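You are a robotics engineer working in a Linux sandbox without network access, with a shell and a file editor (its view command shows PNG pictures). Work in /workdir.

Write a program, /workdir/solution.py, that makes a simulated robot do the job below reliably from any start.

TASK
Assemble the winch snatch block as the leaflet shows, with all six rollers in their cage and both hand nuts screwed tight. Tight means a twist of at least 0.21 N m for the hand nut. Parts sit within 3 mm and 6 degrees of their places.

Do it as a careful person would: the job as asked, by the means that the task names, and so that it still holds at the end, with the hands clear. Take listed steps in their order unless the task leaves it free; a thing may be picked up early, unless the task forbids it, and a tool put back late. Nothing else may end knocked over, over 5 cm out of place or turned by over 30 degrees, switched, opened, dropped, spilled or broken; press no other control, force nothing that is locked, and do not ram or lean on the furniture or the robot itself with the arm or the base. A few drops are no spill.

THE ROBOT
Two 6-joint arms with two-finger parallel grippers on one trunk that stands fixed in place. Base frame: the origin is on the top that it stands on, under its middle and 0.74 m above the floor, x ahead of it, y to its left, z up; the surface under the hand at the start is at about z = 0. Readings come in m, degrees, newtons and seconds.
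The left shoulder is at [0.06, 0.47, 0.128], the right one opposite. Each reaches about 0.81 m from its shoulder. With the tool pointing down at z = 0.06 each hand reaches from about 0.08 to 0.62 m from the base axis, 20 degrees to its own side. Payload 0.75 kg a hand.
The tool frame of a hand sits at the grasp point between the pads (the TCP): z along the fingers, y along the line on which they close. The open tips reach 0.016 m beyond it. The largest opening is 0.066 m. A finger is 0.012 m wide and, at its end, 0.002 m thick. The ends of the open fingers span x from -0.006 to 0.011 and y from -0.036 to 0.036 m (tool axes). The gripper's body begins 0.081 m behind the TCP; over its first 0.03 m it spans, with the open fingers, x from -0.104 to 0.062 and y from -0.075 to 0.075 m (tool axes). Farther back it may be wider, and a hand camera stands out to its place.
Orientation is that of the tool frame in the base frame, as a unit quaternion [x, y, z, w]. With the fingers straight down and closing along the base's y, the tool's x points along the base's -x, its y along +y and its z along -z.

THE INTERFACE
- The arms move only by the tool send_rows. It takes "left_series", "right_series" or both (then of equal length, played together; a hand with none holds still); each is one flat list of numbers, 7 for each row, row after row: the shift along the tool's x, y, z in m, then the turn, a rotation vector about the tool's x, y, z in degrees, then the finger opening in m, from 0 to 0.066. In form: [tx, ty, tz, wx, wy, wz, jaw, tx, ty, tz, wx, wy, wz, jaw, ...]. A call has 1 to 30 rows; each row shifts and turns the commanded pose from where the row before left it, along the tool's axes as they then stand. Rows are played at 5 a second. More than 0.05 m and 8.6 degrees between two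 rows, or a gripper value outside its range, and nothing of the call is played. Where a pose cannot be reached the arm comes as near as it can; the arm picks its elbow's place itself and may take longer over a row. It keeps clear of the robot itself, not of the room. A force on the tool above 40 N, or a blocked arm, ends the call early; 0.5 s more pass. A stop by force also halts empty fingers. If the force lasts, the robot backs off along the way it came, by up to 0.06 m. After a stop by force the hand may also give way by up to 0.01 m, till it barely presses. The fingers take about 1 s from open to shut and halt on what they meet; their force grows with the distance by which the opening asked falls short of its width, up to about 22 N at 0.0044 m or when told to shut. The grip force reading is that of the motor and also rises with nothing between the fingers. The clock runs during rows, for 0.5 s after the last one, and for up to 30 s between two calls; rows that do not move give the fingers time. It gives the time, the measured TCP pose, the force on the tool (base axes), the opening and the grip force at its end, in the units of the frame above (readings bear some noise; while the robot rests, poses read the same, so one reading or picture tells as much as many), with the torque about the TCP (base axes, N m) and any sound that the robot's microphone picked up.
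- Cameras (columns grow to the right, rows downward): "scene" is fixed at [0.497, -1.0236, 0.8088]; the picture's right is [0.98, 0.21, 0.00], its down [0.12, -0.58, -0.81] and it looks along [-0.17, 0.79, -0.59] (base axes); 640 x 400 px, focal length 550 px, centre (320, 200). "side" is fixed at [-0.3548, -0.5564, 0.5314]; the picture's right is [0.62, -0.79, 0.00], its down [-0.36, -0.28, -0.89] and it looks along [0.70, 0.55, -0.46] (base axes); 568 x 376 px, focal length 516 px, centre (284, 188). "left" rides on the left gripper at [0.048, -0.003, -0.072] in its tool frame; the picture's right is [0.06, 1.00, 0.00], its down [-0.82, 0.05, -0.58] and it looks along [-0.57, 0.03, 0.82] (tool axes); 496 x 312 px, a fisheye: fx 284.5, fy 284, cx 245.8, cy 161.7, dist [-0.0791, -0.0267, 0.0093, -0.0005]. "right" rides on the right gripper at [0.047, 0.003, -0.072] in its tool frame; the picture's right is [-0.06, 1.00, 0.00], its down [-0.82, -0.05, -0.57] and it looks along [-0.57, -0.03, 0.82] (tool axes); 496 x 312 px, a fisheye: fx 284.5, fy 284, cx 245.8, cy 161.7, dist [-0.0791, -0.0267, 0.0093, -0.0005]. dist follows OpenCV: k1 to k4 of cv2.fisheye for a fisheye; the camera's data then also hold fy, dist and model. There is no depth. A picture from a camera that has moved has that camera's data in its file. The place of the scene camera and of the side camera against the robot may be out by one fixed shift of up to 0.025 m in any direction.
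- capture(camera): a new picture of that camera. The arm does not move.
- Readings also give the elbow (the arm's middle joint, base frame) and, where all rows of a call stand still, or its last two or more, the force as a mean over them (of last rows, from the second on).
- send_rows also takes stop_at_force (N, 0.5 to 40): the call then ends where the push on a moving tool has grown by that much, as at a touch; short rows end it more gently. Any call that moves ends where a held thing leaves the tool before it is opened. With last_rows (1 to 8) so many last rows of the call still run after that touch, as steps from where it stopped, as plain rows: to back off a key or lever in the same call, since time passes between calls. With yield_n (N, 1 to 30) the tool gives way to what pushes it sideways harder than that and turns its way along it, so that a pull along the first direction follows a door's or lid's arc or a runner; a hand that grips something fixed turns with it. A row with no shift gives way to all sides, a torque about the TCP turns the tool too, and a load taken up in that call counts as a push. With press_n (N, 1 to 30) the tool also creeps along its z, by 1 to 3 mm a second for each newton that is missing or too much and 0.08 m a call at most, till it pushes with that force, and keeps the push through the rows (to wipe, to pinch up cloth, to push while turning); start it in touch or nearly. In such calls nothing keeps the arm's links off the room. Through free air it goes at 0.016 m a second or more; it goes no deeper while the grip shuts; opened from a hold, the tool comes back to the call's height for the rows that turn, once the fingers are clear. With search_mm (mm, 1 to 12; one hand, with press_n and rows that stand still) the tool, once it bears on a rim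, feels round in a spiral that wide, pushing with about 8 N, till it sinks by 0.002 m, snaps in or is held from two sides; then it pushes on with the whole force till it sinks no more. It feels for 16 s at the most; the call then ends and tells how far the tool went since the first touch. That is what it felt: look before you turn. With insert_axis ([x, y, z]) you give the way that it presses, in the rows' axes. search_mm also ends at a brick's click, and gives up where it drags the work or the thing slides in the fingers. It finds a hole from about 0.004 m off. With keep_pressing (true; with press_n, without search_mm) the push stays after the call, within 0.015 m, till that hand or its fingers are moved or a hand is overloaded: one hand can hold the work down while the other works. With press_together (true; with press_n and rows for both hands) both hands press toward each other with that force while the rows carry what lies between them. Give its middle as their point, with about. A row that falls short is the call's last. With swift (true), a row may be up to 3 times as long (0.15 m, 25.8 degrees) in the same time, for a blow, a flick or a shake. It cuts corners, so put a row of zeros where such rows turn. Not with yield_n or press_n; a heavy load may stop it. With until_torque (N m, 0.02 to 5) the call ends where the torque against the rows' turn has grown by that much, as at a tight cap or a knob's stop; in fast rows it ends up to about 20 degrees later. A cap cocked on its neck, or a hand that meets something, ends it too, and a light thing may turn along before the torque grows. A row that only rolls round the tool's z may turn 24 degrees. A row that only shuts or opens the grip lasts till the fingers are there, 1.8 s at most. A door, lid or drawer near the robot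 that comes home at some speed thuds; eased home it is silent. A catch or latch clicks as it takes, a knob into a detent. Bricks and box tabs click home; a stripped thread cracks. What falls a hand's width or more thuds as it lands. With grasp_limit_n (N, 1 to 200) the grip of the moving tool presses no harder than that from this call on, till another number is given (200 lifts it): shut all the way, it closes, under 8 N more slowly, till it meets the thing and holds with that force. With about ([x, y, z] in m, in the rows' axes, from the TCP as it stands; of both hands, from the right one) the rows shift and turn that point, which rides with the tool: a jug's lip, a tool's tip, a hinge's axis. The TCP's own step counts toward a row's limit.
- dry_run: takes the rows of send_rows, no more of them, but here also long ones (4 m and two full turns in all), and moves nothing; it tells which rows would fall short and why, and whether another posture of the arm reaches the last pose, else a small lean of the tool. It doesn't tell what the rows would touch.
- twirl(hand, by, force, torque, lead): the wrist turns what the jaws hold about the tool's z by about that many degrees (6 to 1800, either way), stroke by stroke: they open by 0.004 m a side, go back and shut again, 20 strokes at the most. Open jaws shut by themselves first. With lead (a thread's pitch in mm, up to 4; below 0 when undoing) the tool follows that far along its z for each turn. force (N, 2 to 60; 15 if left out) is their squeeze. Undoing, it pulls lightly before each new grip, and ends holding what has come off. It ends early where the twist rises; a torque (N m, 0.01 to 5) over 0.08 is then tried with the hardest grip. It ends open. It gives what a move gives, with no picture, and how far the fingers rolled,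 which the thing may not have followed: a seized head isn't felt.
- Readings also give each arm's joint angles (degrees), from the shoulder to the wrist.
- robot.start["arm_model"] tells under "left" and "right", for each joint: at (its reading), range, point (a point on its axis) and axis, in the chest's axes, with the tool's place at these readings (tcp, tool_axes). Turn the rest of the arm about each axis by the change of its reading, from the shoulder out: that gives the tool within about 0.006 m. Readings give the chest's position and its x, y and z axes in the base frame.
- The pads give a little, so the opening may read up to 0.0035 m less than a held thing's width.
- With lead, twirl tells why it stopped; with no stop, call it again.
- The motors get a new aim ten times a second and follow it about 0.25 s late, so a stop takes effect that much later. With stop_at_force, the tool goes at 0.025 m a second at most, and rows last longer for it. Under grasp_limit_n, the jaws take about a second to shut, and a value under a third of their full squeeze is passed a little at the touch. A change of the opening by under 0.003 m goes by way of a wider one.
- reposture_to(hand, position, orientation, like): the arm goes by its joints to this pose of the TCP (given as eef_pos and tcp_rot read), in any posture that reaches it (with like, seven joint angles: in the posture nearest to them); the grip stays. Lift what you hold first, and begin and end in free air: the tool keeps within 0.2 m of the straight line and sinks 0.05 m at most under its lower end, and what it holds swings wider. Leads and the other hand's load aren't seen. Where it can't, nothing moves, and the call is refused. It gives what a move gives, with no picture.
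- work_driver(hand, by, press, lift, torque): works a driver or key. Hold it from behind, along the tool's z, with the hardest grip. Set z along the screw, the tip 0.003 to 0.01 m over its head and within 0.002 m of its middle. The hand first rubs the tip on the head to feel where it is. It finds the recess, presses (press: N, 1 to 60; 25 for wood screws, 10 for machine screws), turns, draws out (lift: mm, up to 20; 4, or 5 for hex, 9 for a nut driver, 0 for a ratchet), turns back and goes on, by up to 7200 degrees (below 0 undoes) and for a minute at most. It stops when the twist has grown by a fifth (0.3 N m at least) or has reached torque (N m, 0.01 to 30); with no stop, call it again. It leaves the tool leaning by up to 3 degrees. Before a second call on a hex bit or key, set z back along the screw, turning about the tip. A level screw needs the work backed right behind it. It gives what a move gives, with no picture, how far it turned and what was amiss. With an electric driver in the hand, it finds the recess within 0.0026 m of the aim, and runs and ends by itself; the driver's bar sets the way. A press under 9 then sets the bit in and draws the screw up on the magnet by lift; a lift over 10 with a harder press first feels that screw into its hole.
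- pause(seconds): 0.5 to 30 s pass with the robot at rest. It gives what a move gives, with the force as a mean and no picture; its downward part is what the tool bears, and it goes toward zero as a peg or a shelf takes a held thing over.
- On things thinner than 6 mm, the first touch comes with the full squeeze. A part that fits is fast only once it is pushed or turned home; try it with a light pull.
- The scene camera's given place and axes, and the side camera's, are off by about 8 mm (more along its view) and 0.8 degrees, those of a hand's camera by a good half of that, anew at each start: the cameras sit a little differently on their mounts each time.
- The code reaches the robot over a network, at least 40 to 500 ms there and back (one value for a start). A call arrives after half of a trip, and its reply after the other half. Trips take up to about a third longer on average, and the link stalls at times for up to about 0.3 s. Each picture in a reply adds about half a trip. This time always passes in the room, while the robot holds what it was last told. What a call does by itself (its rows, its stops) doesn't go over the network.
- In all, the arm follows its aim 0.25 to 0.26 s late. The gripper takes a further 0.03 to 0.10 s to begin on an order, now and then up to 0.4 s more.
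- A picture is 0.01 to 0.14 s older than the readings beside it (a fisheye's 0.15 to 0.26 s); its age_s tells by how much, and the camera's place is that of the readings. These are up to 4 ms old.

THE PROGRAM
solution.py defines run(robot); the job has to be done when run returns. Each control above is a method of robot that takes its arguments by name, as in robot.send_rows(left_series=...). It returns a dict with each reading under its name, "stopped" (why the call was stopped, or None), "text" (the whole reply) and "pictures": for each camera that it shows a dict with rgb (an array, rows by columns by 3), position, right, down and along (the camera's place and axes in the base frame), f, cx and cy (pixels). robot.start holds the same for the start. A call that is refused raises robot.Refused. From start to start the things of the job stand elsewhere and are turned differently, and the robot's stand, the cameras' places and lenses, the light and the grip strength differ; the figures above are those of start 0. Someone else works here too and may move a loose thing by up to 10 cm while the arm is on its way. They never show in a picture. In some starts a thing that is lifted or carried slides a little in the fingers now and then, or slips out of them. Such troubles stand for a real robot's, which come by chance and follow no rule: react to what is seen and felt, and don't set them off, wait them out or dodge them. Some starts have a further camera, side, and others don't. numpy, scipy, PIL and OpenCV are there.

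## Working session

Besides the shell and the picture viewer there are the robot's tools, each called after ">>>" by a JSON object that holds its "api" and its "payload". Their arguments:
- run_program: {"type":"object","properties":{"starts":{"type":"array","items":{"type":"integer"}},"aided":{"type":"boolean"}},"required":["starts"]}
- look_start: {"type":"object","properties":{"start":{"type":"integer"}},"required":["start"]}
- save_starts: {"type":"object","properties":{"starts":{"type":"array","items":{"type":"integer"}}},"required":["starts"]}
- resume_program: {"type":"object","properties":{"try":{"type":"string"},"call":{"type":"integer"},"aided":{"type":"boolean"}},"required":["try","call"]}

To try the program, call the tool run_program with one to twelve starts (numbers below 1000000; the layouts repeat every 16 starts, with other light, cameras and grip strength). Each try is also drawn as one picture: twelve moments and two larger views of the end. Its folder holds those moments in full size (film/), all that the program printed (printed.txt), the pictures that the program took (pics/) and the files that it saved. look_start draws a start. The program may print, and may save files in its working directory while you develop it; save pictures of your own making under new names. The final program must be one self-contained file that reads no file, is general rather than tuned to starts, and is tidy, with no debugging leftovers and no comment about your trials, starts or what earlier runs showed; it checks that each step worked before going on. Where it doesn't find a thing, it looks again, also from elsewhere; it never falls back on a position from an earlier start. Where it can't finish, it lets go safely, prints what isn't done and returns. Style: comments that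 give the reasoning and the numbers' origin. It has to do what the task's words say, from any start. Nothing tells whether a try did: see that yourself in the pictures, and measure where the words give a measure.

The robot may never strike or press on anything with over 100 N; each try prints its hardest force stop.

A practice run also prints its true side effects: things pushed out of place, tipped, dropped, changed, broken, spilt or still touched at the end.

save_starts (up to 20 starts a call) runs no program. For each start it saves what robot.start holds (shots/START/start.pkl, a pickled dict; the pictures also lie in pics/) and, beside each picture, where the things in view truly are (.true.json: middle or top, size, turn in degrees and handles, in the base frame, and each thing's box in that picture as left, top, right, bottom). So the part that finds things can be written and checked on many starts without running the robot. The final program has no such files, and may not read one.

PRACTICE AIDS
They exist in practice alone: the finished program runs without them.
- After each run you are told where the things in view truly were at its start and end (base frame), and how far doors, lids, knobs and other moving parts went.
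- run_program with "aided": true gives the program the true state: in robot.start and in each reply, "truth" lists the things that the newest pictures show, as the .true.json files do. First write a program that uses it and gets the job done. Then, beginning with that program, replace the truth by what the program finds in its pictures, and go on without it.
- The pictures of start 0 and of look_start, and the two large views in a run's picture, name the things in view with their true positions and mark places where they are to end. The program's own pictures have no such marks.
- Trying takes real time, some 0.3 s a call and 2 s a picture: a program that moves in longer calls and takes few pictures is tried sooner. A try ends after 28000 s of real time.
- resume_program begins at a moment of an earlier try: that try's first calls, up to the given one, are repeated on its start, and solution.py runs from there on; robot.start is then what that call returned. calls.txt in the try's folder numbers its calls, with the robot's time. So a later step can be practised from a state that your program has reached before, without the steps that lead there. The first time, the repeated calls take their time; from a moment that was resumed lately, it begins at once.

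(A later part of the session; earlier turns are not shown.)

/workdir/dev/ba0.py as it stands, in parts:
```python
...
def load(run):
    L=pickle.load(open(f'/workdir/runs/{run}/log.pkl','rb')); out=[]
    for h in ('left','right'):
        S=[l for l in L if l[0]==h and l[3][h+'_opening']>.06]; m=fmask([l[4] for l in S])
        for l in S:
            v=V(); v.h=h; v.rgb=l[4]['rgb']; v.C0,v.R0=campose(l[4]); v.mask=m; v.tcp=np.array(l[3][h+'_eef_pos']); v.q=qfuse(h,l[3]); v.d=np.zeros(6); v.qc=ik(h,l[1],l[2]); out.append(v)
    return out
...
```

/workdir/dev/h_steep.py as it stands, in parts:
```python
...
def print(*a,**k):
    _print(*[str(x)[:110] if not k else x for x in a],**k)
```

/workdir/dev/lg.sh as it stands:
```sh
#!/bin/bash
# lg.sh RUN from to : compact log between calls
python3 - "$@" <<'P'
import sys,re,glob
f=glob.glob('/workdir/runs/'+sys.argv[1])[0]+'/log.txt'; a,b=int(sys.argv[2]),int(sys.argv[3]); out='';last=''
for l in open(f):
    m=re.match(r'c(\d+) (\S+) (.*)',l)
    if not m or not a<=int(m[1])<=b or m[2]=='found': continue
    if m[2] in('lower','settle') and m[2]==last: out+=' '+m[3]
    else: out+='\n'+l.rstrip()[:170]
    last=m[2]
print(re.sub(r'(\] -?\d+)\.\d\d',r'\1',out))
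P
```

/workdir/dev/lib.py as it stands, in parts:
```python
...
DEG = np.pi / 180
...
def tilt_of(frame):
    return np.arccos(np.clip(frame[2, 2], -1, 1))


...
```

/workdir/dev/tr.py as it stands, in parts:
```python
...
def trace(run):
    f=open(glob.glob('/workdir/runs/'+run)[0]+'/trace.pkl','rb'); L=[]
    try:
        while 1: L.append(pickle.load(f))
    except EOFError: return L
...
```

```bash
cd /workdir && cat dev/src/80_build.py
```

```text
# ------------------------------------------------------------------------- the assembly

class Step(NamedTuple):
    """One part's way into the block; all heights count from the lower cheek's underside."""
    shape: Shape
    seat: tuple           # where it comes to rest
    gate: float           # the height at which the fit becomes close
    tips: float = 0       # the fingertips stay above this; the part falls the rest of the way
    guides: tuple = ()    # the parts, loose themselves, that it has to be centred on


class Seated(Part):
    """A part in the block."""

    def __init__(self, step, frame):
        super().__init__(step.shape, frame)
        self.step = step


EASY_REACH = 530    # from a shoulder; an upright hand can rise to 150 mm there
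STUD_TOP = 63
THREAD_START = 52   # a nut slides freely over a stud's tip down to here
NUT_HOME = 43       # and bears on the upper cheek here,
PITCH = 1.5         # six turns later
# A quick turn into the stop would prise the fingers off and shove the block, so the last
# 70 degrees are left to slow steps.
FREE_RUN = (THREAD_START - NUT_HOME) / PITCH * 2 * np.pi - 70 * DEG
# The wrist's friction makes up 0.05 N m of a reading, so this is about 0.32 N m on the nut:
# half as much again as is asked for. From 0.45 N m on, the nut prises the fingers apart.
TIGHT = 0.37
# The leaflet's order. The cheek's plate is 8 mm thick, a washer 4 and the race 22; the studs'
# shanks, which fit the bores closely, end at 41 mm.
STEPS = [
    Step(WASHER, (0, 0, 8), 41, 13),
    Step(SHEAVE, (0, 0, 12), 17),
    Step(RACE, (0, 0, 12), 41),
    Step(CAGE, (0, 0, 12), 34, 34, (RACE, SHEAVE)),
    *(Step(ROLLER, tuple(polar(22.4, pocket, 14)), 34, 35, (RACE, SHEAVE, CAGE))
      for pocket in PRONGS - 30 * DEG),
    Step(WASHER, (0, 0, 34), 41, 34),
    Step(BUSH, (*STUD_2, 8), 41),
    Step(EYE, (*STUD_2, 8), 38, 22, (BUSH,)),
    Step(UPPER_CHEEK, (0, 0, 38), 43),
    *(Step(NUT, (*stud, THREAD_START), STUD_TOP) for stud in STUDS),
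]
# How far a seated part can lie off its seat, if more than 0.25 mm; rollers go with the cage.
PLAY = {SHEAVE: 3, CAGE: 0.6, ROLLER: np.inf, EYE: 1.2}
# Where to aim in one attempt after another, in the hand's axes. The camera looks aslant
# along x, which makes that the less certain direction.
RETRY_AIMS = [(0, 0), (0, 0), (-0.9, 0), (0.9, 0), (0, -0.9), (0, 0.9), (-1.7, 0), (1.7, 0)]


class Assembler(Handler):
    """Builds the block."""

    def __init__(self, robot):
        super().__init__(robot)
        self.screwed = collections.Counter()   # how far each nut has been turned

    # ---- keeping track of the block

    def draw_near(self):
        """Slides the lower cheek in if a stud is too far out for an upright hand to work over it.

        At 1.1 kg the cheek is beyond an arm's payload, so it is not lifted.
        """
        cheek = self.block[0]
        for _ in range(3):
            studs = [cheek.pose @ pose((*stud, 0)) for stud in STUDS]
            reaches = [self.nearest_arm(stud).polar(stud)[0] for stud in studs]
            far, options = int(np.argmax(reaches)), []
            if reaches[far] < EASY_REACH + 15:
                return
            for arm, roll in itertools.product(self.arms, (-90 * DEG, 90 * DEG)):
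                radius, bearing = arm.polar(studs[far])[:2]
                hand = arm.from_polar(radius, bearing, 24, roll)
                pull = polar(EASY_REACH - radius, bearing)
                # The cheek swivels in the grip, such that the other stud stays about in line.
                along = studs[1][:3, 3] - studs[0][:3, 3] + (pull if far else -pull)
                drawn = (pose(studs[far][:3, 3] + pull, rot_z(np.arctan2(along[1], along[0])))
                         @ pose((-STUDS[far][0], 0, 0)))
                room = clearance(apply(drawn, LOWER_CHEEK.edges[:, :3]), self.others(cheek), 30)
                cost = (length(pull) - room) / 5 + 50 * (not arm.linkage.reaches(hand))
                options.append((cost + self.whim(), arm, hand, pull))
            _, arm, hand, pull = min(options, key=first)
            note("draw", cheek, [], arm.side, pull, reaches)
            arm.jaw = 40
            self.travel(arm, raised(hand, 65))
            arm.approach(raised(hand, 42))
            cheek.support = 0   # from here on its place is unknown
            self.close_on(arm, cheek, hand, 16)
            # The arm gives by some 8 mm before the cheek slides.
            arm.follow(arm.way([pose(pull * (1 + 8 / length(pull))) @ arm.plan], 4))
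            arm.fingers(40)
            self.free_hands()
            self.find_block()

    def study_cheek(self):
        """Looks at the lower cheek from close by, so that the calibration is best there."""
        self.draw_near()
        cheek, views = self.block[0], []
        arm = self.nearest_arm(cheek.pose)
        radius, bearing = arm.polar(cheek.pose @ pose((30, 0, 0)))[:2]
        for roll, height in ((-120, 85), (-40, 110), (40, 85), (120, 110)):
            hand = arm.from_polar(min(radius, 530), bearing, height, roll * DEG)
            if rating(arm, hand, (OPEN,), ()) < np.inf and self.allowed(arm, hand):
                self.travel(arm, hand)
                views.append(arm.look())
                self.track_block(views[-1])
        self.scenes.append((views, [cheek]))
        calibrate_finely(self.arms, self.scenes)
        note("cheek", cheek, views)

    def seat(self, step):
        """Where the step's part belongs, as the block stands now."""
        frame = self.block[0].pose
        guides = [part for part in self.block if part.shape in step.guides]
        if step.shape is ROLLER:
            frame = pose(frame[:3, 3], rot_z(yaw_of(guides[-1].pose)))
        stud = apply(frame, (*(STUD_2 if step.shape is EYE else MAIN_STUD), 0))
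        shift = np.mean([part.position - stud for part in guides] or [np.zeros(3)], axis=0)
        return pose(shift * (1, 1, 0)) @ frame @ pose(step.seat)

    def in_block(self, part):
        """A part's pose in the lower cheek's frame."""
        return inverse(self.block[0].pose) @ part.pose

    def off_centre(self, part):
        return length(self.in_block(part)[:2, 3])

    def adrift(self, part):
        """Until the cage is in, nothing keeps the sheave from sliding 13 mm, up to the race."""
        return part.shape is SHEAVE and not any(other.shape is CAGE for other in self.block)

    def fit_seated(self, part, view, others):
        """Fits a seated part to a picture, no farther off its seat than its fit allows."""
        if self.adrift(part):
            return locate([part], view, others, (13, 13, 0), spread(2, 0.05, 0.02))
        freedom = spread(0.7, 1, 1, 5) if part.shape is EYE else spread(0.3, 0.01, 0.01, 5)
        refine(part, [view], freedom, others, (3, 1.5))
        local = self.in_block(part)
        aside = local[:2, 3] - part.step.seat[:2]
        local[:2, 3] -= aside * max(0, 1 - PLAY.get(part.shape, 0.25) / (length(aside) + 1e-9))
        part.pose = self.block[0].pose @ local
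        return part.support

    def track_block(self, view, guides=(), newcomer=None):
        """Updates the block's pose, as every touch may shift it, and those of the guides."""
        others = self.block + [newcomer] * bool(newcomer)
        for sheave in filter(self.adrift, self.block):
            self.fit_seated(sheave, view, others)
            note("adrift", None, [], sheave.support, pz(self.in_block(sheave)))
        joined = [part for part in self.block if not self.adrift(part)]
        support = locate(joined, view, others, (4, 4, 0), spread(2, 0.05, 0.02, 2))
        note("block", others, [view])
        if support < FAINT:
            raise Setback("the block is not where it was")
        for part in joined:
            if part.shape in guides:
                self.fit_seated(part, view, others)
                note("guide", None, [], part.shape.name, part.support, pz(self.in_block(part)))

    def find_block(self):
        """Seeks the block as a whole, first round its last place and then all over the bench."""
        seats = [(LOWER_CHEEK, (0, 0, 0))] + [part.step[:2] for part in self.block[1:]]
        edges = [shape.edges + (*seat, 0, 0, 0, 0) for shape, seat in seats]
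        tubes = [row + (x, y, 0, 0, z, z) for shape, (x, y, z) in seats for row in shape.tubes]
        whole = Shape("block", edges, tubes, 360, (0,))
        for search in (lambda: self.look_round(self.block[0].pose), lambda: Search(self.survey())):
            for found in search().find(whole, 1, self.loose, 0.3):
                note("refound", None, [], found.support, pz(found.pose))
                if found.support > 0.3:
                    carry(self.block, found.pose)
                    self.block[0].support = found.support
                    for sheave in filter(self.adrift, self.block):
                        sheave.pose = self.seat(sheave.step)
                    return
        raise Setback("the block is not to be seen")

    # ---- putting a part in

    def check_load(self, arm, view, knocked):
        """Measures how the part lies in the fingers; a knock may have tilted or raised it."""
        part = arm.load
        part.pose = view.hand @ arm.held
        slid = copy.copy(part)
        refine(part, [view], spread(1, 2, 3, 3) if knocked else spread(1, 0.3, 0.3, 3),
               self.block, (6, 3, 2))
        locate([slid], view, self.block, (3, 3, 12), spread(3, 4, 4, 5))
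        note("held", part, [view], arm.opening, slid.support, twist_between(arm.held, inverse(view.hand) @ slid.pose) / (1, 1, 1, DEG, DEG, DEG))
        # Only a shift across the picture is to be believed; a slide of 5 mm makes some 7 pixels.
        here, there = (view.outline(part.shape.edges, fit.pose)[1] for fit in (part, slid))
        far = length(there - here).mean() > 6.5
        if arm.opening < 3 or part.support < max(FAINT, 0.7 * slid.support * far):
            raise Setback(f"the {part.shape.name} has slipped")
        arm.held = inverse(view.hand) @ part.pose

    def clear_seat(self, step, part):
        """Moves aside what stands where the part will go; the eye juts out over the bench."""
        placed = Part(step.shape, self.seat(step))
        for other in self.loose:
            if other is not part and any(placed.covers(apply(other.pose, (x, y, 0)), radius + 3)
                                         for x, y, _, radius, *_ in other.shape.tubes):
                self.relocate(other, self.nearest_arm(placed.pose), [placed])

    def centre_sheave(self):
        """Puts the sheave in anew if it is farther off than the cage's play and chamfer allow.

        That is 2.8 mm at best; after setbacks the limit narrows to what pictures can tell.
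        """
        for _ in range(3):
            for sheave in filter(self.adrift, list(self.block)):
                if self.off_centre(sheave) < max(2.8 - 0.5 * self.setbacks, 1.8):
                    return
                self.block.remove(sheave)
                self.loose.append(sheave)
            self.install(STEPS[1])

    def install(self, step):
        """Fetches the step's part, lowers it into its seat and checks that it is there."""
        # A part that was lost over the block may have dropped into its very seat.
        if self.setbacks and self.missing(step.shape):
            part, heights = self.inspect(self.nearest_arm(self.seat(step)), step)
            if heights[0] > max(0.4, 0.8 * heights.max()):
                self.block.append(part)
                return
        if step.shape in (RACE, CAGE):
            self.centre_sheave()
        part = self.take(step.shape)
        self.clear_seat(step, part)
        # A leaning hand reaches farther, but aims too poorly for a bore that fits a stud closely.
        leans = np.array([0, -12, 12] if step.shape in (ROLLER, EYE) else [0]) * DEG
        arm = self.fetch(part, raised(self.seat(step), 10), leans)
        hold = inverse(arm.held)
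        # The part is let go at this height; where it can, it is pressed 1 mm onto its seat.
        end = max(step.seat[2] - 1, step.tips + 5 * np.sin(tilt_of(hold)) - hold[2, 3])
        place = raised(self.seat(step), end - step.seat[2])
        best = self.best_allowed(arm, self.placings(arm, part, hold, place))
        if not best:
            raise Setback(f"there is no room to put the {part.shape.name} in")
        arm.held = inverse(best[1]) @ place

        def hand_at(height):
            return raised(self.seat(step), height - step.seat[2]) @ inverse(arm.held)

        def sight(knocked=False):
            view = arm.look()
            self.check_load(arm, view, knocked)
            self.track_block(view, step.guides, part)
            if any(self.off_centre(sheave) > 4.5 for sheave in filter(self.adrift, self.block)):
                raise Setback("the sheave has slid aside")

        self.travel(arm, hand_at(STUD_TOP + 30))
        arm.approach(hand_at(STUD_TOP + 9))
        if step.gate < STUD_TOP:
            sight()
            arm.lower(hand_at(step.gate + 10), pace=8)
        # The arm is too soft sideways to slide a part that bears on an edge, so it lifts it and
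        # tries again after a new picture. Each knock may tilt the part in the fingers.
        gripped, through = arm.held, min(end + 5.5, (max(end, step.seat[2]) + step.gate) / 2)
        for attempt, aside in enumerate(RETRY_AIMS):
            sight(knocked=attempt > 0)
            if tilt_of(inverse(gripped) @ arm.held) > 9 * DEG:
                break
            if arm.lower(hand_at(step.gate - 5) @ pose((*aside, 0)), pace=3) < 2:
                arm.lower(hand_at(end) @ pose((*aside, 0)), steering=0.15)
            note("SHORT", None, [], part.shape.name, attempt, (arm.hand @ arm.held)[2, 3] - self.block[0].position[2], end)
            if arm.miss(hand_at(through))[2] > 0:
                self.release(arm, GRIPS[step.shape][0] + 5)
                self.block.append(self.confirm(arm, step, part))
                self.loose.remove(part)
                return
            arm.rise(10)
        raise Setback(f"the {part.shape.name} does not go in")

    def inspect(self, arm, step):
        """Looks at a seat, from more sides while in doubt.

        Gives the part as it would sit there, and the support for its being 0, 3, 6... mm higher.
        """
        middle = pose((40 if step.shape in (EYE, UPPER_CHEEK) else 0, 0, 0))
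        radius, bearing = arm.polar(self.seat(step) @ middle)[:2]
        heights, rows = np.arange(0, step.gate - step.seat[2] + 4, 3), []
        part, roll, arm.jaw = Seated(step, self.seat(step)), arm.polar(arm.plan)[3], OPEN
        for turn in np.array([0, 50, 100, -50, -100]) * DEG:
            hand = arm.from_polar(radius, bearing, 85, roll + turn)
            if abs(roll + turn) > FULL_ROLL or not self.route(arm, hand)[1]:
                continue
            self.travel(arm, hand)
            view, part.pose = arm.look(), self.seat(step)
            self.track_block(view, step.guides, part)
            guesses = [Seated(step, self.seat(step) @ pose(axes=rot_z(yaw * DEG)))
                       for yaw in ((0, -4, 4) if step.shape in (EYE, CAGE) else (0,))]
            part = max(guesses, key=lambda guess: self.fit_seated(guess, view, self.block))
            # Edges that the part would hide speak against it, if they show.
            covered, bare = (np.concatenate([edge_equations(view, other, bodies, 1.5, 0)[1]
                                             for other in self.block])
                             for bodies in (self.block + [part], self.block))
            showing = (bare.sum() - covered.sum()) / (len(bare) - len(covered) + 20)
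            higher = [refine(Part(step.shape, raised(part.pose, z)), [view],
                             spread(0.05, 0.5, 0.5, 5), self.block, (3, 1.5)) for z in heights[1:]]
            rows.append([part.support - max(0, showing - 0.3), *higher])
            supports = np.mean(rows, axis=0)
            note("SEATED", [part] + self.block, [view], pz(self.in_block(part)), showing, 100 * supports)
            if supports[0] > max(0.42, 0.8 * supports.max()):
                break
        return part, np.mean(rows or [0 * heights], axis=0)

    def confirm(self, arm, step, part):
        """Checks that a part which was let go has reached its seat; gives it as it sits there."""
        seated, heights = self.inspect(arm, step)
        if heights.max() < FAINT:
            raise Setback(f"the {part.shape.name} is not to be seen in its seat")
        if heights[0] > max(SEEN, 0.8 * heights.max()):
            return seated
        # Pictures from above tell heights poorly, so the fingertips feel for it, and push it home.
        width, holds = GRIPS[step.shape]
        hands = [seated.pose @ raised(hold, step.shape.height - hold[2, 3]) for hold in holds]
        options = [(rating(other, raised(hand, 4), (width - 5.5,), self.others(part)), hand, other)
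                   for other in self.arms for hand in hands]
        _, hand, arm = min(options, key=first)
        arm.jaw = width - 5.5
        self.travel(arm, raised(hand, 75 - step.seat[2]))
        left = arm.lower(raised(hand, -1), pace=3, free=60 - step.gate) - 1
        note("PRESSED", None, [], left)
        arm.rise(TRAVEL - arm.hand[2, 3])
        if left > 3.5:   # it is taken out again from where it has stuck
            part.pose, part.evidence, self.handled = raised(seated.pose, left), 1.0, None
            raise Setback(f"the {part.shape.name} has stuck above its seat")
        return seated

    # ---- turning a part that is in

    def sight_seated(self, arm, part, freedom):
        view = arm.look()
        self.track_block(view)
        if refine(part, [view], freedom, self.block, (6, 3, 1.5)) < FAINT:
            raise Setback(f"the {part.shape.name} is not to be seen in the block")
        note("turning", part, [view], pz(self.in_block(part)))

    def align_eye(self):
        """Centres the eye's shank between the pins, which leave it some 5 degrees either way."""
        eye = self.block[-1]
        arm = self.nearest_arm(eye.pose)
        width, holds = turning_grip(8, 44, (0, 180, -30, 30, 150, 210))
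        for _ in range(4):
            askew = yaw_of(self.in_block(eye))
            if abs(askew) < 2.5 * DEG:
                return
            hands = [pose(eye.position, rot_z(yaw_of(eye.pose))) @ hold for hold in holds]
            costs = [rating(arm, hand, (width, width + 12), self.others(eye)) + i // 2 + self.whim()
                     for i, hand in enumerate(hands)]
            best = self.best_allowed(arm, zip(costs, hands))
            if not best:
                break
            arm.jaw = width + 12
            self.travel(arm, raised(best[1], 60))
            arm.approach(raised(best[1], 20))
            self.close_on(arm, eye, best[1], width)
            arm.roll(-askew)
            arm.fingers(width + 12)
            arm.rise(60)
            eye.pose = eye.pose @ pose(axes=rot_z(-askew / 2))
            self.sight_seated(arm, eye, spread(0.7, 0.5, 1, 5))
        raise Setback("the eye stays askew")

    def strokes(self, arm, nut):
        """The longest run of grips round a nut that there is room for, in clockwise order."""
        width, holds = GRIPS[NUT]
        hands = sorted((raised(nut.pose @ hold, 2) for hold in holds),
                       key=lambda hand: -arm.polar(hand)[3])

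        def has_room(hand):
            return (abs(arm.linkage.readings_at(hand)[5]) < FULL_ROLL - 5 * DEG
                    and clearance(apply(hand, hand_points(width + 14)), ()) > 3)

        runs = [list(run) for fits, run in itertools.groupby(hands, has_room) if fits]
        return max(runs, key=len, default=[])

    def tighten(self, index):
        """Screws a nut of the block down stroke by stroke, with a look at it before each."""
        nut, width = self.block[index], GRIPS[NUT][0]
        arm = self.nearest_arm(nut.pose)
        for stroke in range(60):
            hands = self.strokes(arm, nut)
            if len(hands) < 2:
                raise Setback("there is no room to turn the hand nut")
            arm.jaw = width + 14
            if stroke:
                arm.roll(arm.polar(hands[0])[3] - arm.polar(arm.plan)[3])
            else:
                self.travel(arm, raised(hands[0], 35))
                arm.approach(raised(hands[0], 18))
            hold = inverse(nut.pose) @ hands[0]
            self.sight_seated(arm, nut, spread(0.1, 1, 0.02, 10))
            self.close_on(arm, nut, nut.pose @ hold, width)
            start = arm.q[5]
            sweep = min((len(hands) - 1) * NUT.period, FULL_ROLL - start)
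            quick = np.clip(FREE_RUN - self.screwed[nut], 0, sweep)
            try:
                if quick:
                    arm.roll(-quick, until_torque=0.3)
                tight = self.feel_home(arm, sweep - quick)
            except Setback:
                self.screwed[nut] = FREE_RUN   # it has met resistance early; go slowly from now on
                raise
            finally:
                angle = arm.q[5] - start
                nut.pose = nut.pose @ pose((0, 0, -PITCH * angle / (2 * np.pi)), rot_z(-angle))
                self.screwed[nut] += angle
            arm.fingers(width + 14)
            arm.rise(18)
            if tight:
                self.sight_seated(arm, nut, spread(0.1, 1, 0.02, 10))
                if self.in_block(nut)[2, 3] > NUT_HOME + 3:
                    raise Setback("the hand nut binds above the upper cheek")
                return
        raise Setback("the hand nut does not run down")

    def feel_home(self, arm, sweep):
        """Turns the gripped nut on in small steps; tells whether it became tight in this sweep.

        Once the nut bears, the twist grows by 0.012 N m a degree. If a weak grip begins to give
        way before the full twist, 0.3 N m as read still leaves the nut over what is asked for.
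        """
        twist, narrowest, step = 0.0, arm.opening, 2 * DEG
        while sweep > 0:
            arm.roll(-step)
            sweep, narrowest = sweep - step, min(narrowest, arm.opening)
            # A single reading is noisy by 0.03 N m, so two in a row have to agree.
            held, twist = min(twist, arm.twist), arm.twist
            step = np.clip(min((TIGHT - twist) / 0.025 * DEG, sweep), 1.5 * DEG, 10 * DEG)
            note("twist", None, [], arm.q[5] / DEG, twist, arm.opening)
            if held > (0.3 if arm.opening > narrowest + 0.6 else TIGHT):
                return True
            if arm.opening > narrowest + 1.2:
                break
        return False

    # ---- the whole job

    def take(self, shape):
        """A loose part of this shape; if none is known, the bench is surveyed afresh."""
        if not any(part.shape.upright is shape for part in self.loose):
            self.restock(Search(self.survey(self.dice.uniform(-12, 12))))
        parts = [part for part in self.loose if part.shape.upright is shape]
        if not parts:
            raise Setback(f"no {shape.name} is to be seen")

        def urgency(part):
            """A part that has fallen onto another, or right beside it, may be in the way."""
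            crowding = any(other.covers(part.position, shape.radius)
                           for other in self.loose + self.block if other is not part)
            return part.evidence + crowding + self.whim() / 5

        return max(parts, key=urgency)

    def free_hands(self):
        """Lifts both hands clear, and stands on the bench what they still carry."""
        for arm in self.arms:
            if arm.load:
                arm.load.pose = arm.hand @ arm.held
                arm.fingers(0)
                if arm.opening < 3:
                    arm.load = None
            if not arm.load and not arm.jaw:
                arm.fingers(arm.opening + 8)
            if arm.hand[2, 3] < TRAVEL - 10:
                arm.rise(TRAVEL - arm.hand[2, 3])
            if arm.load:
                self.set_down(arm, self.nearest_arm(self.block[0].pose))
            arm.jaw = OPEN

    def recover(self):
        """After a setback, looks afresh for whatever may have moved."""
        self.free_hands()
        if self.block and self.block[0].support < FAINT:
            self.find_block()
        if self.handled in self.loose:
            self.loose.remove(self.handled)
            self.restock(self.look_round(self.handled.pose))

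    def persist(self, task):
        """Does a task, with up to seven more attempts after setbacks."""
        for self.setbacks in itertools.count():
            try:
                if self.setbacks:
                    self.recover()
                return task()
            except Setback as setback:
                note("SETBACK", None, [], setback)
                if self.setbacks == 7:
                    raise
                print(f"Trying again, as {setback}.")

    def tasks(self):
        """The job's tasks, each with the words for it."""
        yield "find the parts", self.take_stock
        yield "measure the lower cheek", self.study_cheek
        for step in STEPS:
            yield f"put in the {step.shape.name}", functools.partial(self.install, step)
            if step.shape is EYE:
                yield "centre the eye", self.align_eye
            if step.shape is NUT:
                yield "tighten the hand nut", functools.partial(self.tighten, -1)
        # The second nut draws the upper cheek down, which may ease the first.
        yield "check the first nut", functools.partial(self.tighten, -2)

    def withdraw(self):
        self.handled = None
        self.free_hands()
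        for arm in self.arms:
            self.park(arm)


def run(robot):
    assembler = Assembler(robot)
    tasks = list(assembler.tasks())
    try:
        while tasks:
            assembler.persist(tasks[0][1])
            tasks.pop(0)
        print("The snatch block is assembled, and both hand nuts are tight.")
    except Setback as setback:
        print(f"Stopped, as {setback}. Not done: {', '.join(map(first, tasks))}.")
    try:
        assembler.persist(assembler.withdraw)
    except Setback as setback:
        print(f"The hands could not be withdrawn, as {setback}.")
```

```bash
cd /workdir && cat dev/tr.py; cat dev/h_base.py; ls runs/028_start65 | grep -v view | head -30; dev/lg.sh 028_start65 160 192
```

```text
from off import *
def trace(run):
    f=open(glob.glob('/workdir/runs/'+run)[0]+'/trace.pkl','rb'); L=[]
    try:
        while 1: L.append(pickle.load(f))
    except EOFError: return L
if __name__=='__main__':
    L=trace(sys.argv[1]); R=list(map(int,sys.argv[2:]))
    for p,(c,side,a,q,h,F,o,ld) in zip(L,L[1:]):
        if any(x<=c<=y for x,y in zip(R[::2],R[1::2])):
            f=lambda v,k=2:' '.join(f'{x:{k+3}.{k}f}' for x in v)
            print(c,side[0],'lag',f((a-q)[[0,1,2,4]]/DEG),'| dq',f((q-p[3])[[0,1,2,4]]/DEG),'| d',f((h[:3,3]-p[4][:3,3])@rot_z(q[0]),1),'| F',f(F@rot_z(q[0]),0))
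import pickle, sys, time, types, os
np.set_printoptions(precision=2,suppress=True,linewidth=200)
LOG=open('log.txt','w',buffering=1); NPIC=[0]; CALLS=[0]
_vi=View.__init__
def _vinit(self,arm,picture):
    _vi(self,arm,picture); self.n=NPIC[0]; NPIC[0]+=1; self.png=cv2.imencode('.png',np.ascontiguousarray(picture['rgb'][...,::-1]))[1]
    pickle.dump(dict(side=arm.side,reply={k:v for k,v in arm.reply.items() if k not in('pictures','text')},pic={k:v for k,v in picture.items() if k!='rgb'},png=self.png,errors=arm.linkage.errors,mount=arm.mount),open(f'view{self.n:03d}.pkl','wb'))
View.__init__=_vinit
def fmt(x):
    if isinstance(x,(float,np.floating)): return f'{x:.2f}'
    if isinstance(x,(list,tuple,np.ndarray)): return '['+' '.join(f'{v:.1f}' if isinstance(v,(float,np.floating)) else fmt(v) for v in x)+']'
    return str(x)
def pz(f): return fmt(f[:3,3])+fmt(np.r_[rotvec(f[:3,:3]@rot_z(-yaw_of(f)))[:2],yaw_of(f)]/DEG)
NOTES=[]
def note(what,part,views,*more):
    parts=[] if part is None else part if isinstance(part,list) else [part]
    t=f'c{CALLS[0]} {what} '+(f'v{views[-1].n} ' if views else '')
    for p in parts[:1]: t+=f'{p.shape.name} s{p.support:.2f} {pz(p.pose)} '+(f'inhand {pz(inverse(views[-1].hand)@p.pose)} ' if views and what in('closed','fit','lifted','held') else '')
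    print(t+' '.join(map(fmt,more)),file=LOG)
    NOTES.append((CALLS[0],what,[v.n for v in views],[(p.shape.name,p.pose.copy()) for p in parts])); pickle.dump(NOTES,open('notes.pkl','wb'))
class Counting:
    def __init__(s,r): s.r=r; s.start=r.start; s.Refused=r.Refused
    def __getattr__(s,n):
        f=getattr(s.r,n)
        def g(**k):
            CALLS[0]+=1; r=f(**k)
            if n=='dry_run':
                if "body" in r['text']: print(f'c{CALLS[0]} dry',r['text'][:120],file=LOG)
                return r
            if n=='capture' and 'truth' in r: pickle.dump(r['truth'],open(f'truth{NPIC[0]:03d}.pkl','wb'))
            if r.get('stopped') or 'out of reach' in r.get('text','') or n=='twirl' or 'sound' in r.get('text','').lower() or 'heard' in r.get('text','').lower():
                print(f'c{CALLS[0]} !!',n,r.get('stopped'),'|',' / '.join(l for l in r['text'].split('\n') if not l.startswith(('left_','right_','chest')))[:500],file=LOG)
            return r
        return g
SHAPES={v.name:v for v in list(globals().values()) if isinstance(v,Shape)}
for v in LYING.values(): v.name='lying '+v.name; SHAPES[v.name]=v
def save_state(b,tag):
    P=lambda L:[(p.shape.name,p.pose,p.support,p.evidence) for p in L]
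    d=dict(arms=[({k:v for k,v in a.__dict__.items() if k not in('robot','linkage','reply','load')},a.linkage.__dict__) for a in b.arms],trays=P(b.trays),loose=P(b.loose),block=P(b.block),calls=CALLS[0],npic=NPIC[0])
    pickle.dump(d,open(f'state_{tag}.pkl','wb')); print(f'c{CALLS[0]} STATE {tag} cpu {time.process_time():.0f}',file=LOG)
def load_state(cls,robot,path):
    d=pickle.load(open(path,'rb')); b=cls.__new__(cls); b.robot=robot; b.arms=[]; b.scenes=[]; b.doubts=[]; b.setbacks=0; b.handled=None; b.screwed=collections.Counter(); b.dice=np.random.default_rng(0); CALLS[0]=d['calls']; NPIC[0]=d['npic']
    for ad,ld in d['arms']:
        a=Arm.__new__(Arm); a.__dict__.update(ad); a.robot=robot; a.load=None; a.linkage=Linkage.__new__(Linkage); a.linkage.__dict__.update(ld); a.reply={}; b.arms.append(a)
    for k in('trays','loose','block'):
        L=[]
        for n,f,su,ev in d[k]: p=Part(SHAPES[n],f); p.support=su; p.evidence=ev; L.append(p)
        setattr(b,k,L)
    return b
real_run=run
def run(robot):
    import traceback
    try: main(robot)
    except Exception: traceback.print_exc(file=LOG); print('HARNESS CAUGHT',traceback.format_exc().split('\n')[-2])
TRACE=open('trace.pkl','wb',buffering=0); _sd=Arm._play
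def _send2(self,aims,**k):
    try: _sd(self,aims,**k)
    finally: pickle.dump((CALLS[0],self.side,self.linkage.joints(self.aim),self.q,self.hand,self.reply[self.side+'_wrist_force'],self.opening,bool(self.load)),TRACE)
Arm._play=_send2
calls.txt
film
film.png
log.txt
notes.pkl
pics
printed.txt
solution.py
start.pkl
state_stock.pkl
state_t1.pkl
state_t2.pkl
state_t3.pkl
trace.pkl
truth000.pkl
truth001.pkl
truth002.pkl
truth003.pkl
truth004.pkl
truth005.pkl
truth006.pkl
truth007.pkl
truth008.pkl
truth009.pkl
truth010.pkl
truth011.pkl
truth012.pkl
truth013.pkl
truth014.pkl
truth015.pkl

c160 lower [0.6 0.6 -12.6] 3 [0.4 1.0 -9.4] 3 [-0.7 0.8 -8.5] 4 [-2.6 0.6 -8.8] 7 [-3.3 0.4 -8.9] 8 [-3.3 -0.1 -8.7] 10
c167 setdown bush s0.63 [319.8 53.4 0.7][1.1 -0.5 54.1]
c167 STATE t3 cpu 45
c169 pick roller s0.52 [455.4 1.3 0.5][0.0 0.0 1.2] right 14.46 616.72 48.00
c172 sighted v30 roller s0.48 [456.6 2.4 0.3][0.0 0.0 1.1] 15
c173 lower [0.7 0.4 -14.6] 3 [-0.4 -0.2 -5.1] 4 [-0.1 -0.5 -0.7] 3 [0.6 -0.6 2.2] 4
c177 sighted v31 roller s0.42 [456.2 2.6 0.1][0.0 0.0 0.5] 13
c179 lower [-0.4 0.5 -12.5] 3 [-0.6 0.7 -8.6] 4 [8.4 1.0 2.1] -7
c183 SETBACK the fingers did not close on the roller
c188 !! send_rows None | clock: 304.1 / right hand out of reach, approached as far as the arm can: row 4 (row 4: the arm can't take that pose from this posture; short by 
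c188 SETBACK the right arm stopped: pose out of reach
c188 SETBACK the right arm cannot reach a place
c188 SETBACK the right arm cannot reach a place
c188 SETBACK the right arm cannot reach a place
c188 SETBACK the right arm cannot reach a place
c188 SETBACK the right arm cannot reach a place
c188 SETBACK the right arm cannot reach a place
c192 !! send_rows None | clock: 308.6 / right hand out of reach, approached as far as the arm can: row 3 (row 3: the arm can't take that pose from this posture; short by 
c192 SETBACK the right arm stopped: pose out of reach
```

```bash
cd /workdir && cat > /tmp/d1.py <<'E'
from tr import *
np.set_printoptions(precision=1,suppress=True,linewidth=200)
for run,a,b in(('028_start65',169,216),('028_start81',122,140)):
    for c,side,aim,q,h,F,o,ld in trace(run):
        if a<=c<=b: print(c,side[0],'aim',aim/DEG,'q',q/DEG,h[:3,3],round(tilt_of(h)/DEG))
    print()
import pickle
s=pickle.load(open('/workdir/runs/028_start65/start.pkl','rb'))
print(s['arm_model']['right']['range'])
E
./py /tmp/d1.py
```

```text
171 r aim [ 56.5  24.4  97.1  59.6  24.1 -74.1] q [ 46.2  29.5  90.3  39.2  17.4 -45.6] [455.4   2.4  65.4] 48
173 r aim [ 46.2  30.   90.4  38.7  17.1 -45.3] q [ 46.1  32.   90.9  47.   15.1 -53.7] [457.2   2.9  42.5] 48
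174 r aim [ 46.3  32.7  91.1  46.4  14.6 -53.2] q [ 46.3  33.1  90.9  49.5  14.2 -56. ] [457.4   4.1  33.1] 48
175 r aim [ 46.5  33.7  91.3  50.2  13.7 -57.1] q [ 46.3  33.6  91.2  51.9  13.9 -58.6] [457.1   4.1  28.6] 48
176 r aim [ 46.4  34.1  91.5  52.1  13.4 -59.1] q [ 46.3  33.8  91.2  52.   13.9 -58.8] [456.4   3.6  25.8] 48
178 r aim [ 46.2  34.2  91.5  52.7  13.3 -59.7] q [ 46.3  33.8  91.4  53.4  13.7 -60.2] [456.3   3.8  25.5] 48
179 r aim [ 46.2  34.2  91.5  52.7  13.3 -59.7] q [ 46.4  34.   91.4  53.2  12.8 -59.6] [457.6   3.8  23.8] 48
180 r aim [ 46.6  34.6  91.7  53.5  12.5 -60. ] q [ 46.4  34.5  91.4  54.2  12.6 -60.5] [457.9   3.9  19.9] 48
181 r aim [ 46.7  35.   91.8  55.6  12.1 -62.1] q [  46.4   34.4   99.3  125.7   13.  -133.9] [451.9  -2.9   9.2] 55
182 r aim [  46.3   32.5   99.9  128.2   13.6 -135.9] q [  46.3   34.2   99.8  126.7   13.4 -134.4] [450.4  -4.2   8.8] 55
183 r aim [  46.3   32.5   99.9  128.2   13.6 -135.9] q [  46.3   34.2   99.9  127.7   13.6 -135.3] [450.7  -3.8   9.9] 56
184 r aim [  46.3   32.5   99.9  128.2   13.6 -135.9] q [  46.1   23.1  102.   116.5   12.  -123.4] [449.3  -7.7 102.6] 61
188 r aim [  38.7   12.3  113.6  104.6    8.  -110.9] q [  38.7   12.3  113.6  104.6    8.  -110.9] [ 466.7 -107.3  112.3] 57
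190 l aim [  1.4  -8.8 101.7  -3.5  88.8  -0.5] q [  2.   -9.  102.3  -4.8  88.8   0.3] [355.1 469.3 199.6] 1
192 r aim [  34.2    4.1  121.4  115.2    7.5 -120.8] q [  34.2    4.1  121.4  115.2    7.5 -120.8] [ 465.8 -163.7  133.4] 58
194 l aim [  1.4  -8.8 101.7  -3.5  88.8  -0.5] q [  2.   -9.  102.3  -4.8  88.8   0.3] [355.1 469.3 199.6] 1
196 r aim [  29.8   -4.3  128.2  115.2    5.  -119.9] q [  29.8   -4.3  128.2  115.2    5.  -119.9] [ 459.9 -221.3  149.7] 59
198 l aim [  1.4  -8.8 101.7  -3.5  88.8  -0.5] q [  2.   -9.  102.3  -4.8  88.8   0.3] [355.1 469.3 199.6] 1
200 r aim [  29.5   -4.4  128.1  119.6    5.4 -124.8] q [  29.5   -4.4  128.1  119.6    5.4 -124.8] [ 462.1 -222.1  153.1] 60
202 l aim [  1.4  -8.8 101.7  -3.5  88.8  -0.5] q [  2.   -9.  102.3  -4.8  88.8   0.3] [355.1 469.3 199.6] 1
204 r aim [  25.5  -11.4  134.2  115.9    3.9 -118. ] q [  25.5  -11.4  134.2  115.9    3.9 -118. ] [ 449.4 -269.5  158.7] 59
206 l aim [  1.4  -8.8 101.7  -3.5  88.8  -0.5] q [  2.   -9.1 102.3  -4.8  88.8   0.3] [355.1 469.3 199.7] 1
208 r aim [  25.   -11.5  133.9  118.4    4.7 -121.3] q [  25.   -11.5  133.9  118.4    4.7 -121.3] [ 452.2 -270.4  163. ] 60
210 l aim [  1.4  -8.8 101.7  -3.5  88.8  -0.5] q [  2.   -9.1 102.3  -4.8  88.8   0.3] [355.  469.3 199.7] 1
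212 r aim [  22.5  -17.4  139.7  137.3    3.1 -139. ] q [  22.5  -17.4  139.7  137.3    3.1 -139. ] [ 435.6 -306.   162.6] 60
214 l aim [  1.4  -8.8 101.7  -3.5  88.8  -0.5] q [  2.   -9.1 102.3  -4.8  88.8   0.3] [355.  469.3 199.7] 1
216 l aim [  1.4  -8.8 101.7  -3.5  88.8  -0.5] q [  2.   -9.1 102.3  -4.8  88.8   0.3] [355.  469.3 199.7] 1

122 r aim [ 67.1  54.3  51.7 -20.3  28.   28.5] q [ 67.1  54.3  51.5 -20.7  28.3  28.8] [371.8 183.7  28.7] 48
123 r aim [ 67.1  54.6  51.9 -20.5  27.7  28.8] q [ 67.1  54.6  51.5 -20.9  28.   29.1] [371.8 184.   25.2] 48
124 r aim [ 67.   54.8  51.9 -20.7  27.4  29. ] q [ 67.1  55.2  51.4 -21.1  27.9  29.2] [371.7 183.6  18.6] 48
125 r aim [ 66.9  55.1  52.  -20.9  27.   29.2] q [ 66.9  55.5  51.4 -20.7  27.7  28.9] [372.5 182.9  15.6] 48
126 r aim [ 66.8  55.4  51.7 -21.   26.7  29.4] q [ 66.9  56.3  50.1 -20.6  27.8  28.8] [373.8 186.   14.8] 48
127 r aim [ 67.   55.8  51.2 -21.2  26.5  29.6] q [ 66.9  56.2  51.  -21.9  26.9  30.3] [374.4 184.9  11.9] 49
128 r aim [ 67.1  54.4  52.5 -21.8  25.9  30.3] q [ 66.9  55.9  51.9 -22.3  25.7  30.4] [374.2 185.   12.1] 49
129 r aim [ 67.2  54.8  53.1 -22.3  25.4  30.9] q [ 67.   55.9  52.  -23.1  25.6  31.4] [374.3 185.   12.1] 49
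130 r aim [ 67.2  55.1  53.7 -22.9  24.9  31.6] q [ 67.   55.7  52.9 -24.2  24.4  32.5] [374.4 185.1  11.9] 50
131 r aim [ 67.3  55.4  54.2 -23.5  24.4  32.3] q [ 67.   55.6  53.2 -24.8  24.   33.1] [374.4 185.1  11.9] 50
132 r aim [ 67.4  55.3  54.9 -24.2  23.8  33. ] q [ 67.   55.4  53.6 -25.6  23.5  33.9] [374.3 185.1  12. ] 50
133 r aim [ 67.5  55.2  55.5 -24.9  23.3  33.8] q [ 67.   55.2  54.4 -25.5  22.6  33.7] [373.8 184.9  12.1] 51
134 r aim [ 67.   55.1  54.4 -25.5  22.6  33.7] q [ 67.   55.1  54.4 -25.5  22.6  33.7] [373.6 184.8  12.2] 51
135 r aim [ 67.   55.1  54.4 -25.5  22.6  33.7] q [ 67.3  46.7  57.  -21.3  27.4  29.1] [365.3 176.7  82.8] 51
139 r aim [ 67.   46.7  47.7 -17.3  34.5  24.4] q [ -2.8 -11.3 111.5   1.   80.7   0. ] [ 353.  -475.7  165.8] 2

[[-175.0, 175.0], [-104.0, 70.0], [0.0, 0.0], [2.0, 178.0], [-175.0, 175.0], [-105.0, 126.0], [-175.0, 175.0]]
```

```bash
cd /workdir && cat /tmp/c11.py; cat > /tmp/d2.py <<'E'
from tr import *
np.set_printoptions(precision=1,suppress=True,linewidth=200)
import os
for d in sorted(glob.glob('/workdir/runs/02[1-6]_*')):
    if not os.path.exists(d+'/trace.pkl'): continue
    L=trace(os.path.basename(d))
    Q=np.array([l[3] for l in L])/DEG
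    i=Q[:,4].argmin(); j=abs(Q[:,3]).argmax()
    if Q[i,4]<25 or abs(Q[j,3])>75: print(os.path.basename(d),'minpitch',L[i][0],Q[i],round(tilt_of(L[i][4])/DEG),round(L[i][4][2,3]),'maxroll',L[j][0],Q[j],round(tilt_of(L[j][4])/DEG))
E
./py /tmp/d2.py
```

```text
from off import *
b=Assembler(Fake(ST0)); b.trays=[Part(TRAY,pose(c)) for c in((376,-204,0),(365,358,0))]
for leans in([34],[-36],[-48],[42]):
  print(leans)
  for x in range(720,590,-20):
    o=''
    for y in range(-150,-231,-10):
        g=b.grips(Part(RACE,pose((x,y,0))),b.arms[1:],np.array(leans)*DEG,GRIPS); o+=f' {len(g)}:{g[0].cost if g else 0:2.0f}'
    print(x,o)
021_start1 minpitch 1291 [-52.9  -2.1 133.8  -8.   16.8 175. ] 33 49 maxroll 13 [-82.7 -10.  113.9  31.5  74.4  89.2] 30
021_start14 minpitch 396 [ -78.9    8.2  130.3  104.1   21.4 -117.7] 50 49 maxroll 394 [ -79.    15.2  131.6  124.2   25.4 -139.4] 51
021_start16 minpitch 123 [-51.4  11.4 123.6  12.1  19.4 -15.5] 26 2 maxroll 915 [-85.   -7.6 111.8  33.6  79.7  78.7] 31
021_start2 minpitch 252 [-74.6   4.7 131.2  20.1  23.1 -34.9] 24 8 maxroll 13 [-82.8  -9.9 113.5  31.2  75.3  89. ] 30
021_start28 minpitch 427 [-60.6  10.3 122.5  -3.4  21.6  -1.6] 25 8 maxroll 13 [-83.  -10.5 114.   31.6  74.9  89.1] 31
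021_start29 minpitch 1027 [-75.6  14.7 116.7   4.5  23.9   1.4] 24 7 maxroll 2225 [-86.1 -12.1 115.5  34.3  73.2  93.4] 31
021_start7 minpitch 122 [-49.   14.9 117.7   1.2  20.9  -2. ] 26 1 maxroll 11 [-82.9 -10.2 113.6  31.2  74.7  89.2] 30
022_start16 minpitch 124 [-51.1  11.4 123.7  11.5  19.  -14.3] 26 3 maxroll 13 [-82.8 -10.4 113.7  31.4  75.   89.1] 30
022_start20 minpitch 1036 [-70.5  14.1 118.5   1.2  23.6  -6.9] 24 2 maxroll 13 [-82.7 -10.3 113.6  31.2  75.   89.5] 30
022_start29 minpitch 1394 [-70.3   7.8 128.3   2.   19.    8.6] 24 4 maxroll 13 [-83.  -10.4 113.9  31.4  75.1  89. ] 30
022_start35 minpitch 121 [-85.5   1.7 137.1   5.4  14.7  -5.3] 25 2 maxroll 13 [-82.5 -10.2 113.4  31.1  75.4  89.6] 30
022_start42 minpitch 576 [-80.3  11.3 120.9   4.8  24.6  -6. ] 23 8 maxroll 13 [-83.   -9.  113.7  31.7  75.2  88.8] 31
022_start44 minpitch 170 [-67.4  14.5 117.6  13.7  24.1 -31.7] 25 2 maxroll 13 [-82.6 -10.2 113.8  31.3  74.7  89.1] 30
022_start47 minpitch 122 [-84.4   3.  136.3   7.5  14.7  -4.4] 26 4 maxroll 13 [-82.6 -10.3 113.7  31.1  74.7  89.3] 30
022_start7 minpitch 662 [-47.8  11.2 123.6  -2.6  18.9   5.6] 25 2 maxroll 11 [-82.9 -10.3 113.7  31.2  74.6  89. ] 30
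024_start63 minpitch 123 [-76.5  12.5 121.6   1.3  21.3   4.7] 25 2 maxroll 1016 [-69.9  -0.5 144.   70.3  22.8  83.2] 34
024_start64 minpitch 986 [ 58.   40.7  83.4  48.6  13.9 -50.6] 50 5 maxroll 985 [ 58.   40.4  82.5  49.3  14.  -51.1] 51
024_start66 minpitch 255 [-72.3   3.2 132.7   6.5  20.1  -9.6] 25 10 maxroll 828 [ -92.8   15.5  130.8   70.8   54.5 -136.3] 51
024_start67 minpitch 470 [-79.5   0.6 136.7   1.1  16.7   3.3] 24 9 maxroll 1224 [-53.7  15.7 130.2 -68.6  51.1 135.6] 49
024_start69 minpitch 1029 [ 51.   25.1  92.6  35.2  42.  118.4] 34 57 maxroll 1056 [  65.7   28.3  106.9   78.4   42.3 -115.5] 50
024_start73 minpitch 306 [-63.1   2.6 125.7  -6.7  16.2  53.5] 34 58 maxroll 13 [-83.1 -10.3 113.8  31.6  75.2  88.9] 31
025_start60 minpitch 572 [-55.6  13.2 118.8 -18.5  24.5  25.3] 24 4 maxroll 991 [-31.9  17.1 129.1 -78.8  50.5 135.2] 50
025_start65 minpitch 125 [-75.5  19.1 110.  -11.7  27.6  14.6] 25 2 maxroll 797 [ -26.    19.6  125.2 -103.5   35.8  131.8] 51
025_start66 minpitch 255 [-72.4   3.2 132.4   6.2  21.   -9.3] 24 10 maxroll 531 [ -98.7   13.6  134.4   70.    55.7 -139. ] 51
025_start68 minpitch 1061 [-71.5  15.3 116.9   8.4  23.4 -19.5] 25 2 maxroll 681 [ -93.1   13.2  135.8   82.7   46.2 -137.8] 51
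025_start69 minpitch 1087 [ -28.2    7.8  132.1 -102.6   28.8  122.1] 50 44 maxroll 1086 [ -27.9   15.9  133.  -120.6   32.4  142.4] 51
025_start70 minpitch 707 [ -74.4   -1.8  142.4  -57.    12.9 -107.9] 34 19 maxroll 904 [-30.8  19.3 124.2 -84.2  42.4 129.1] 51
025_start72 minpitch 124 [-79.    1.6 137.3  -8.9  17.4  11. ] 25 2 maxroll 13 [-82.9 -10.1 113.7  31.6  75.1  89.3] 31
025_start74 minpitch 199 [-76.4  -3.1 143.6  -0.2  13.7   0.4] 25 2 maxroll 827 [ 55.9  42.1  81.3  66.4  19.6 -83.8] 51
026_start56 minpitch 123 [-79.2   1.8 137.4  -8.   16.6  11.3] 25 2 maxroll 13 [-82.8 -10.  113.6  31.6  74.9  89.2] 31
026_start62 minpitch 125 [-75.7  12.5 121.8  -1.8  20.6  10.6] 26 2 maxroll 13 [-82.8 -10.3 113.4  31.3  75.1  89.4] 30
026_start63 minpitch 125 [-76.5  12.5 122.    0.9  19.9   4.9] 26 2 maxroll 13 [-82.8 -10.3 113.9  31.4  74.7  89.3] 30
026_start72 minpitch 123 [-79.1   1.7 137.4  -8.6  16.7  11.1] 25 2 maxroll 13 [-82.9 -10.1 113.8  31.5  74.9  89.3] 30
```

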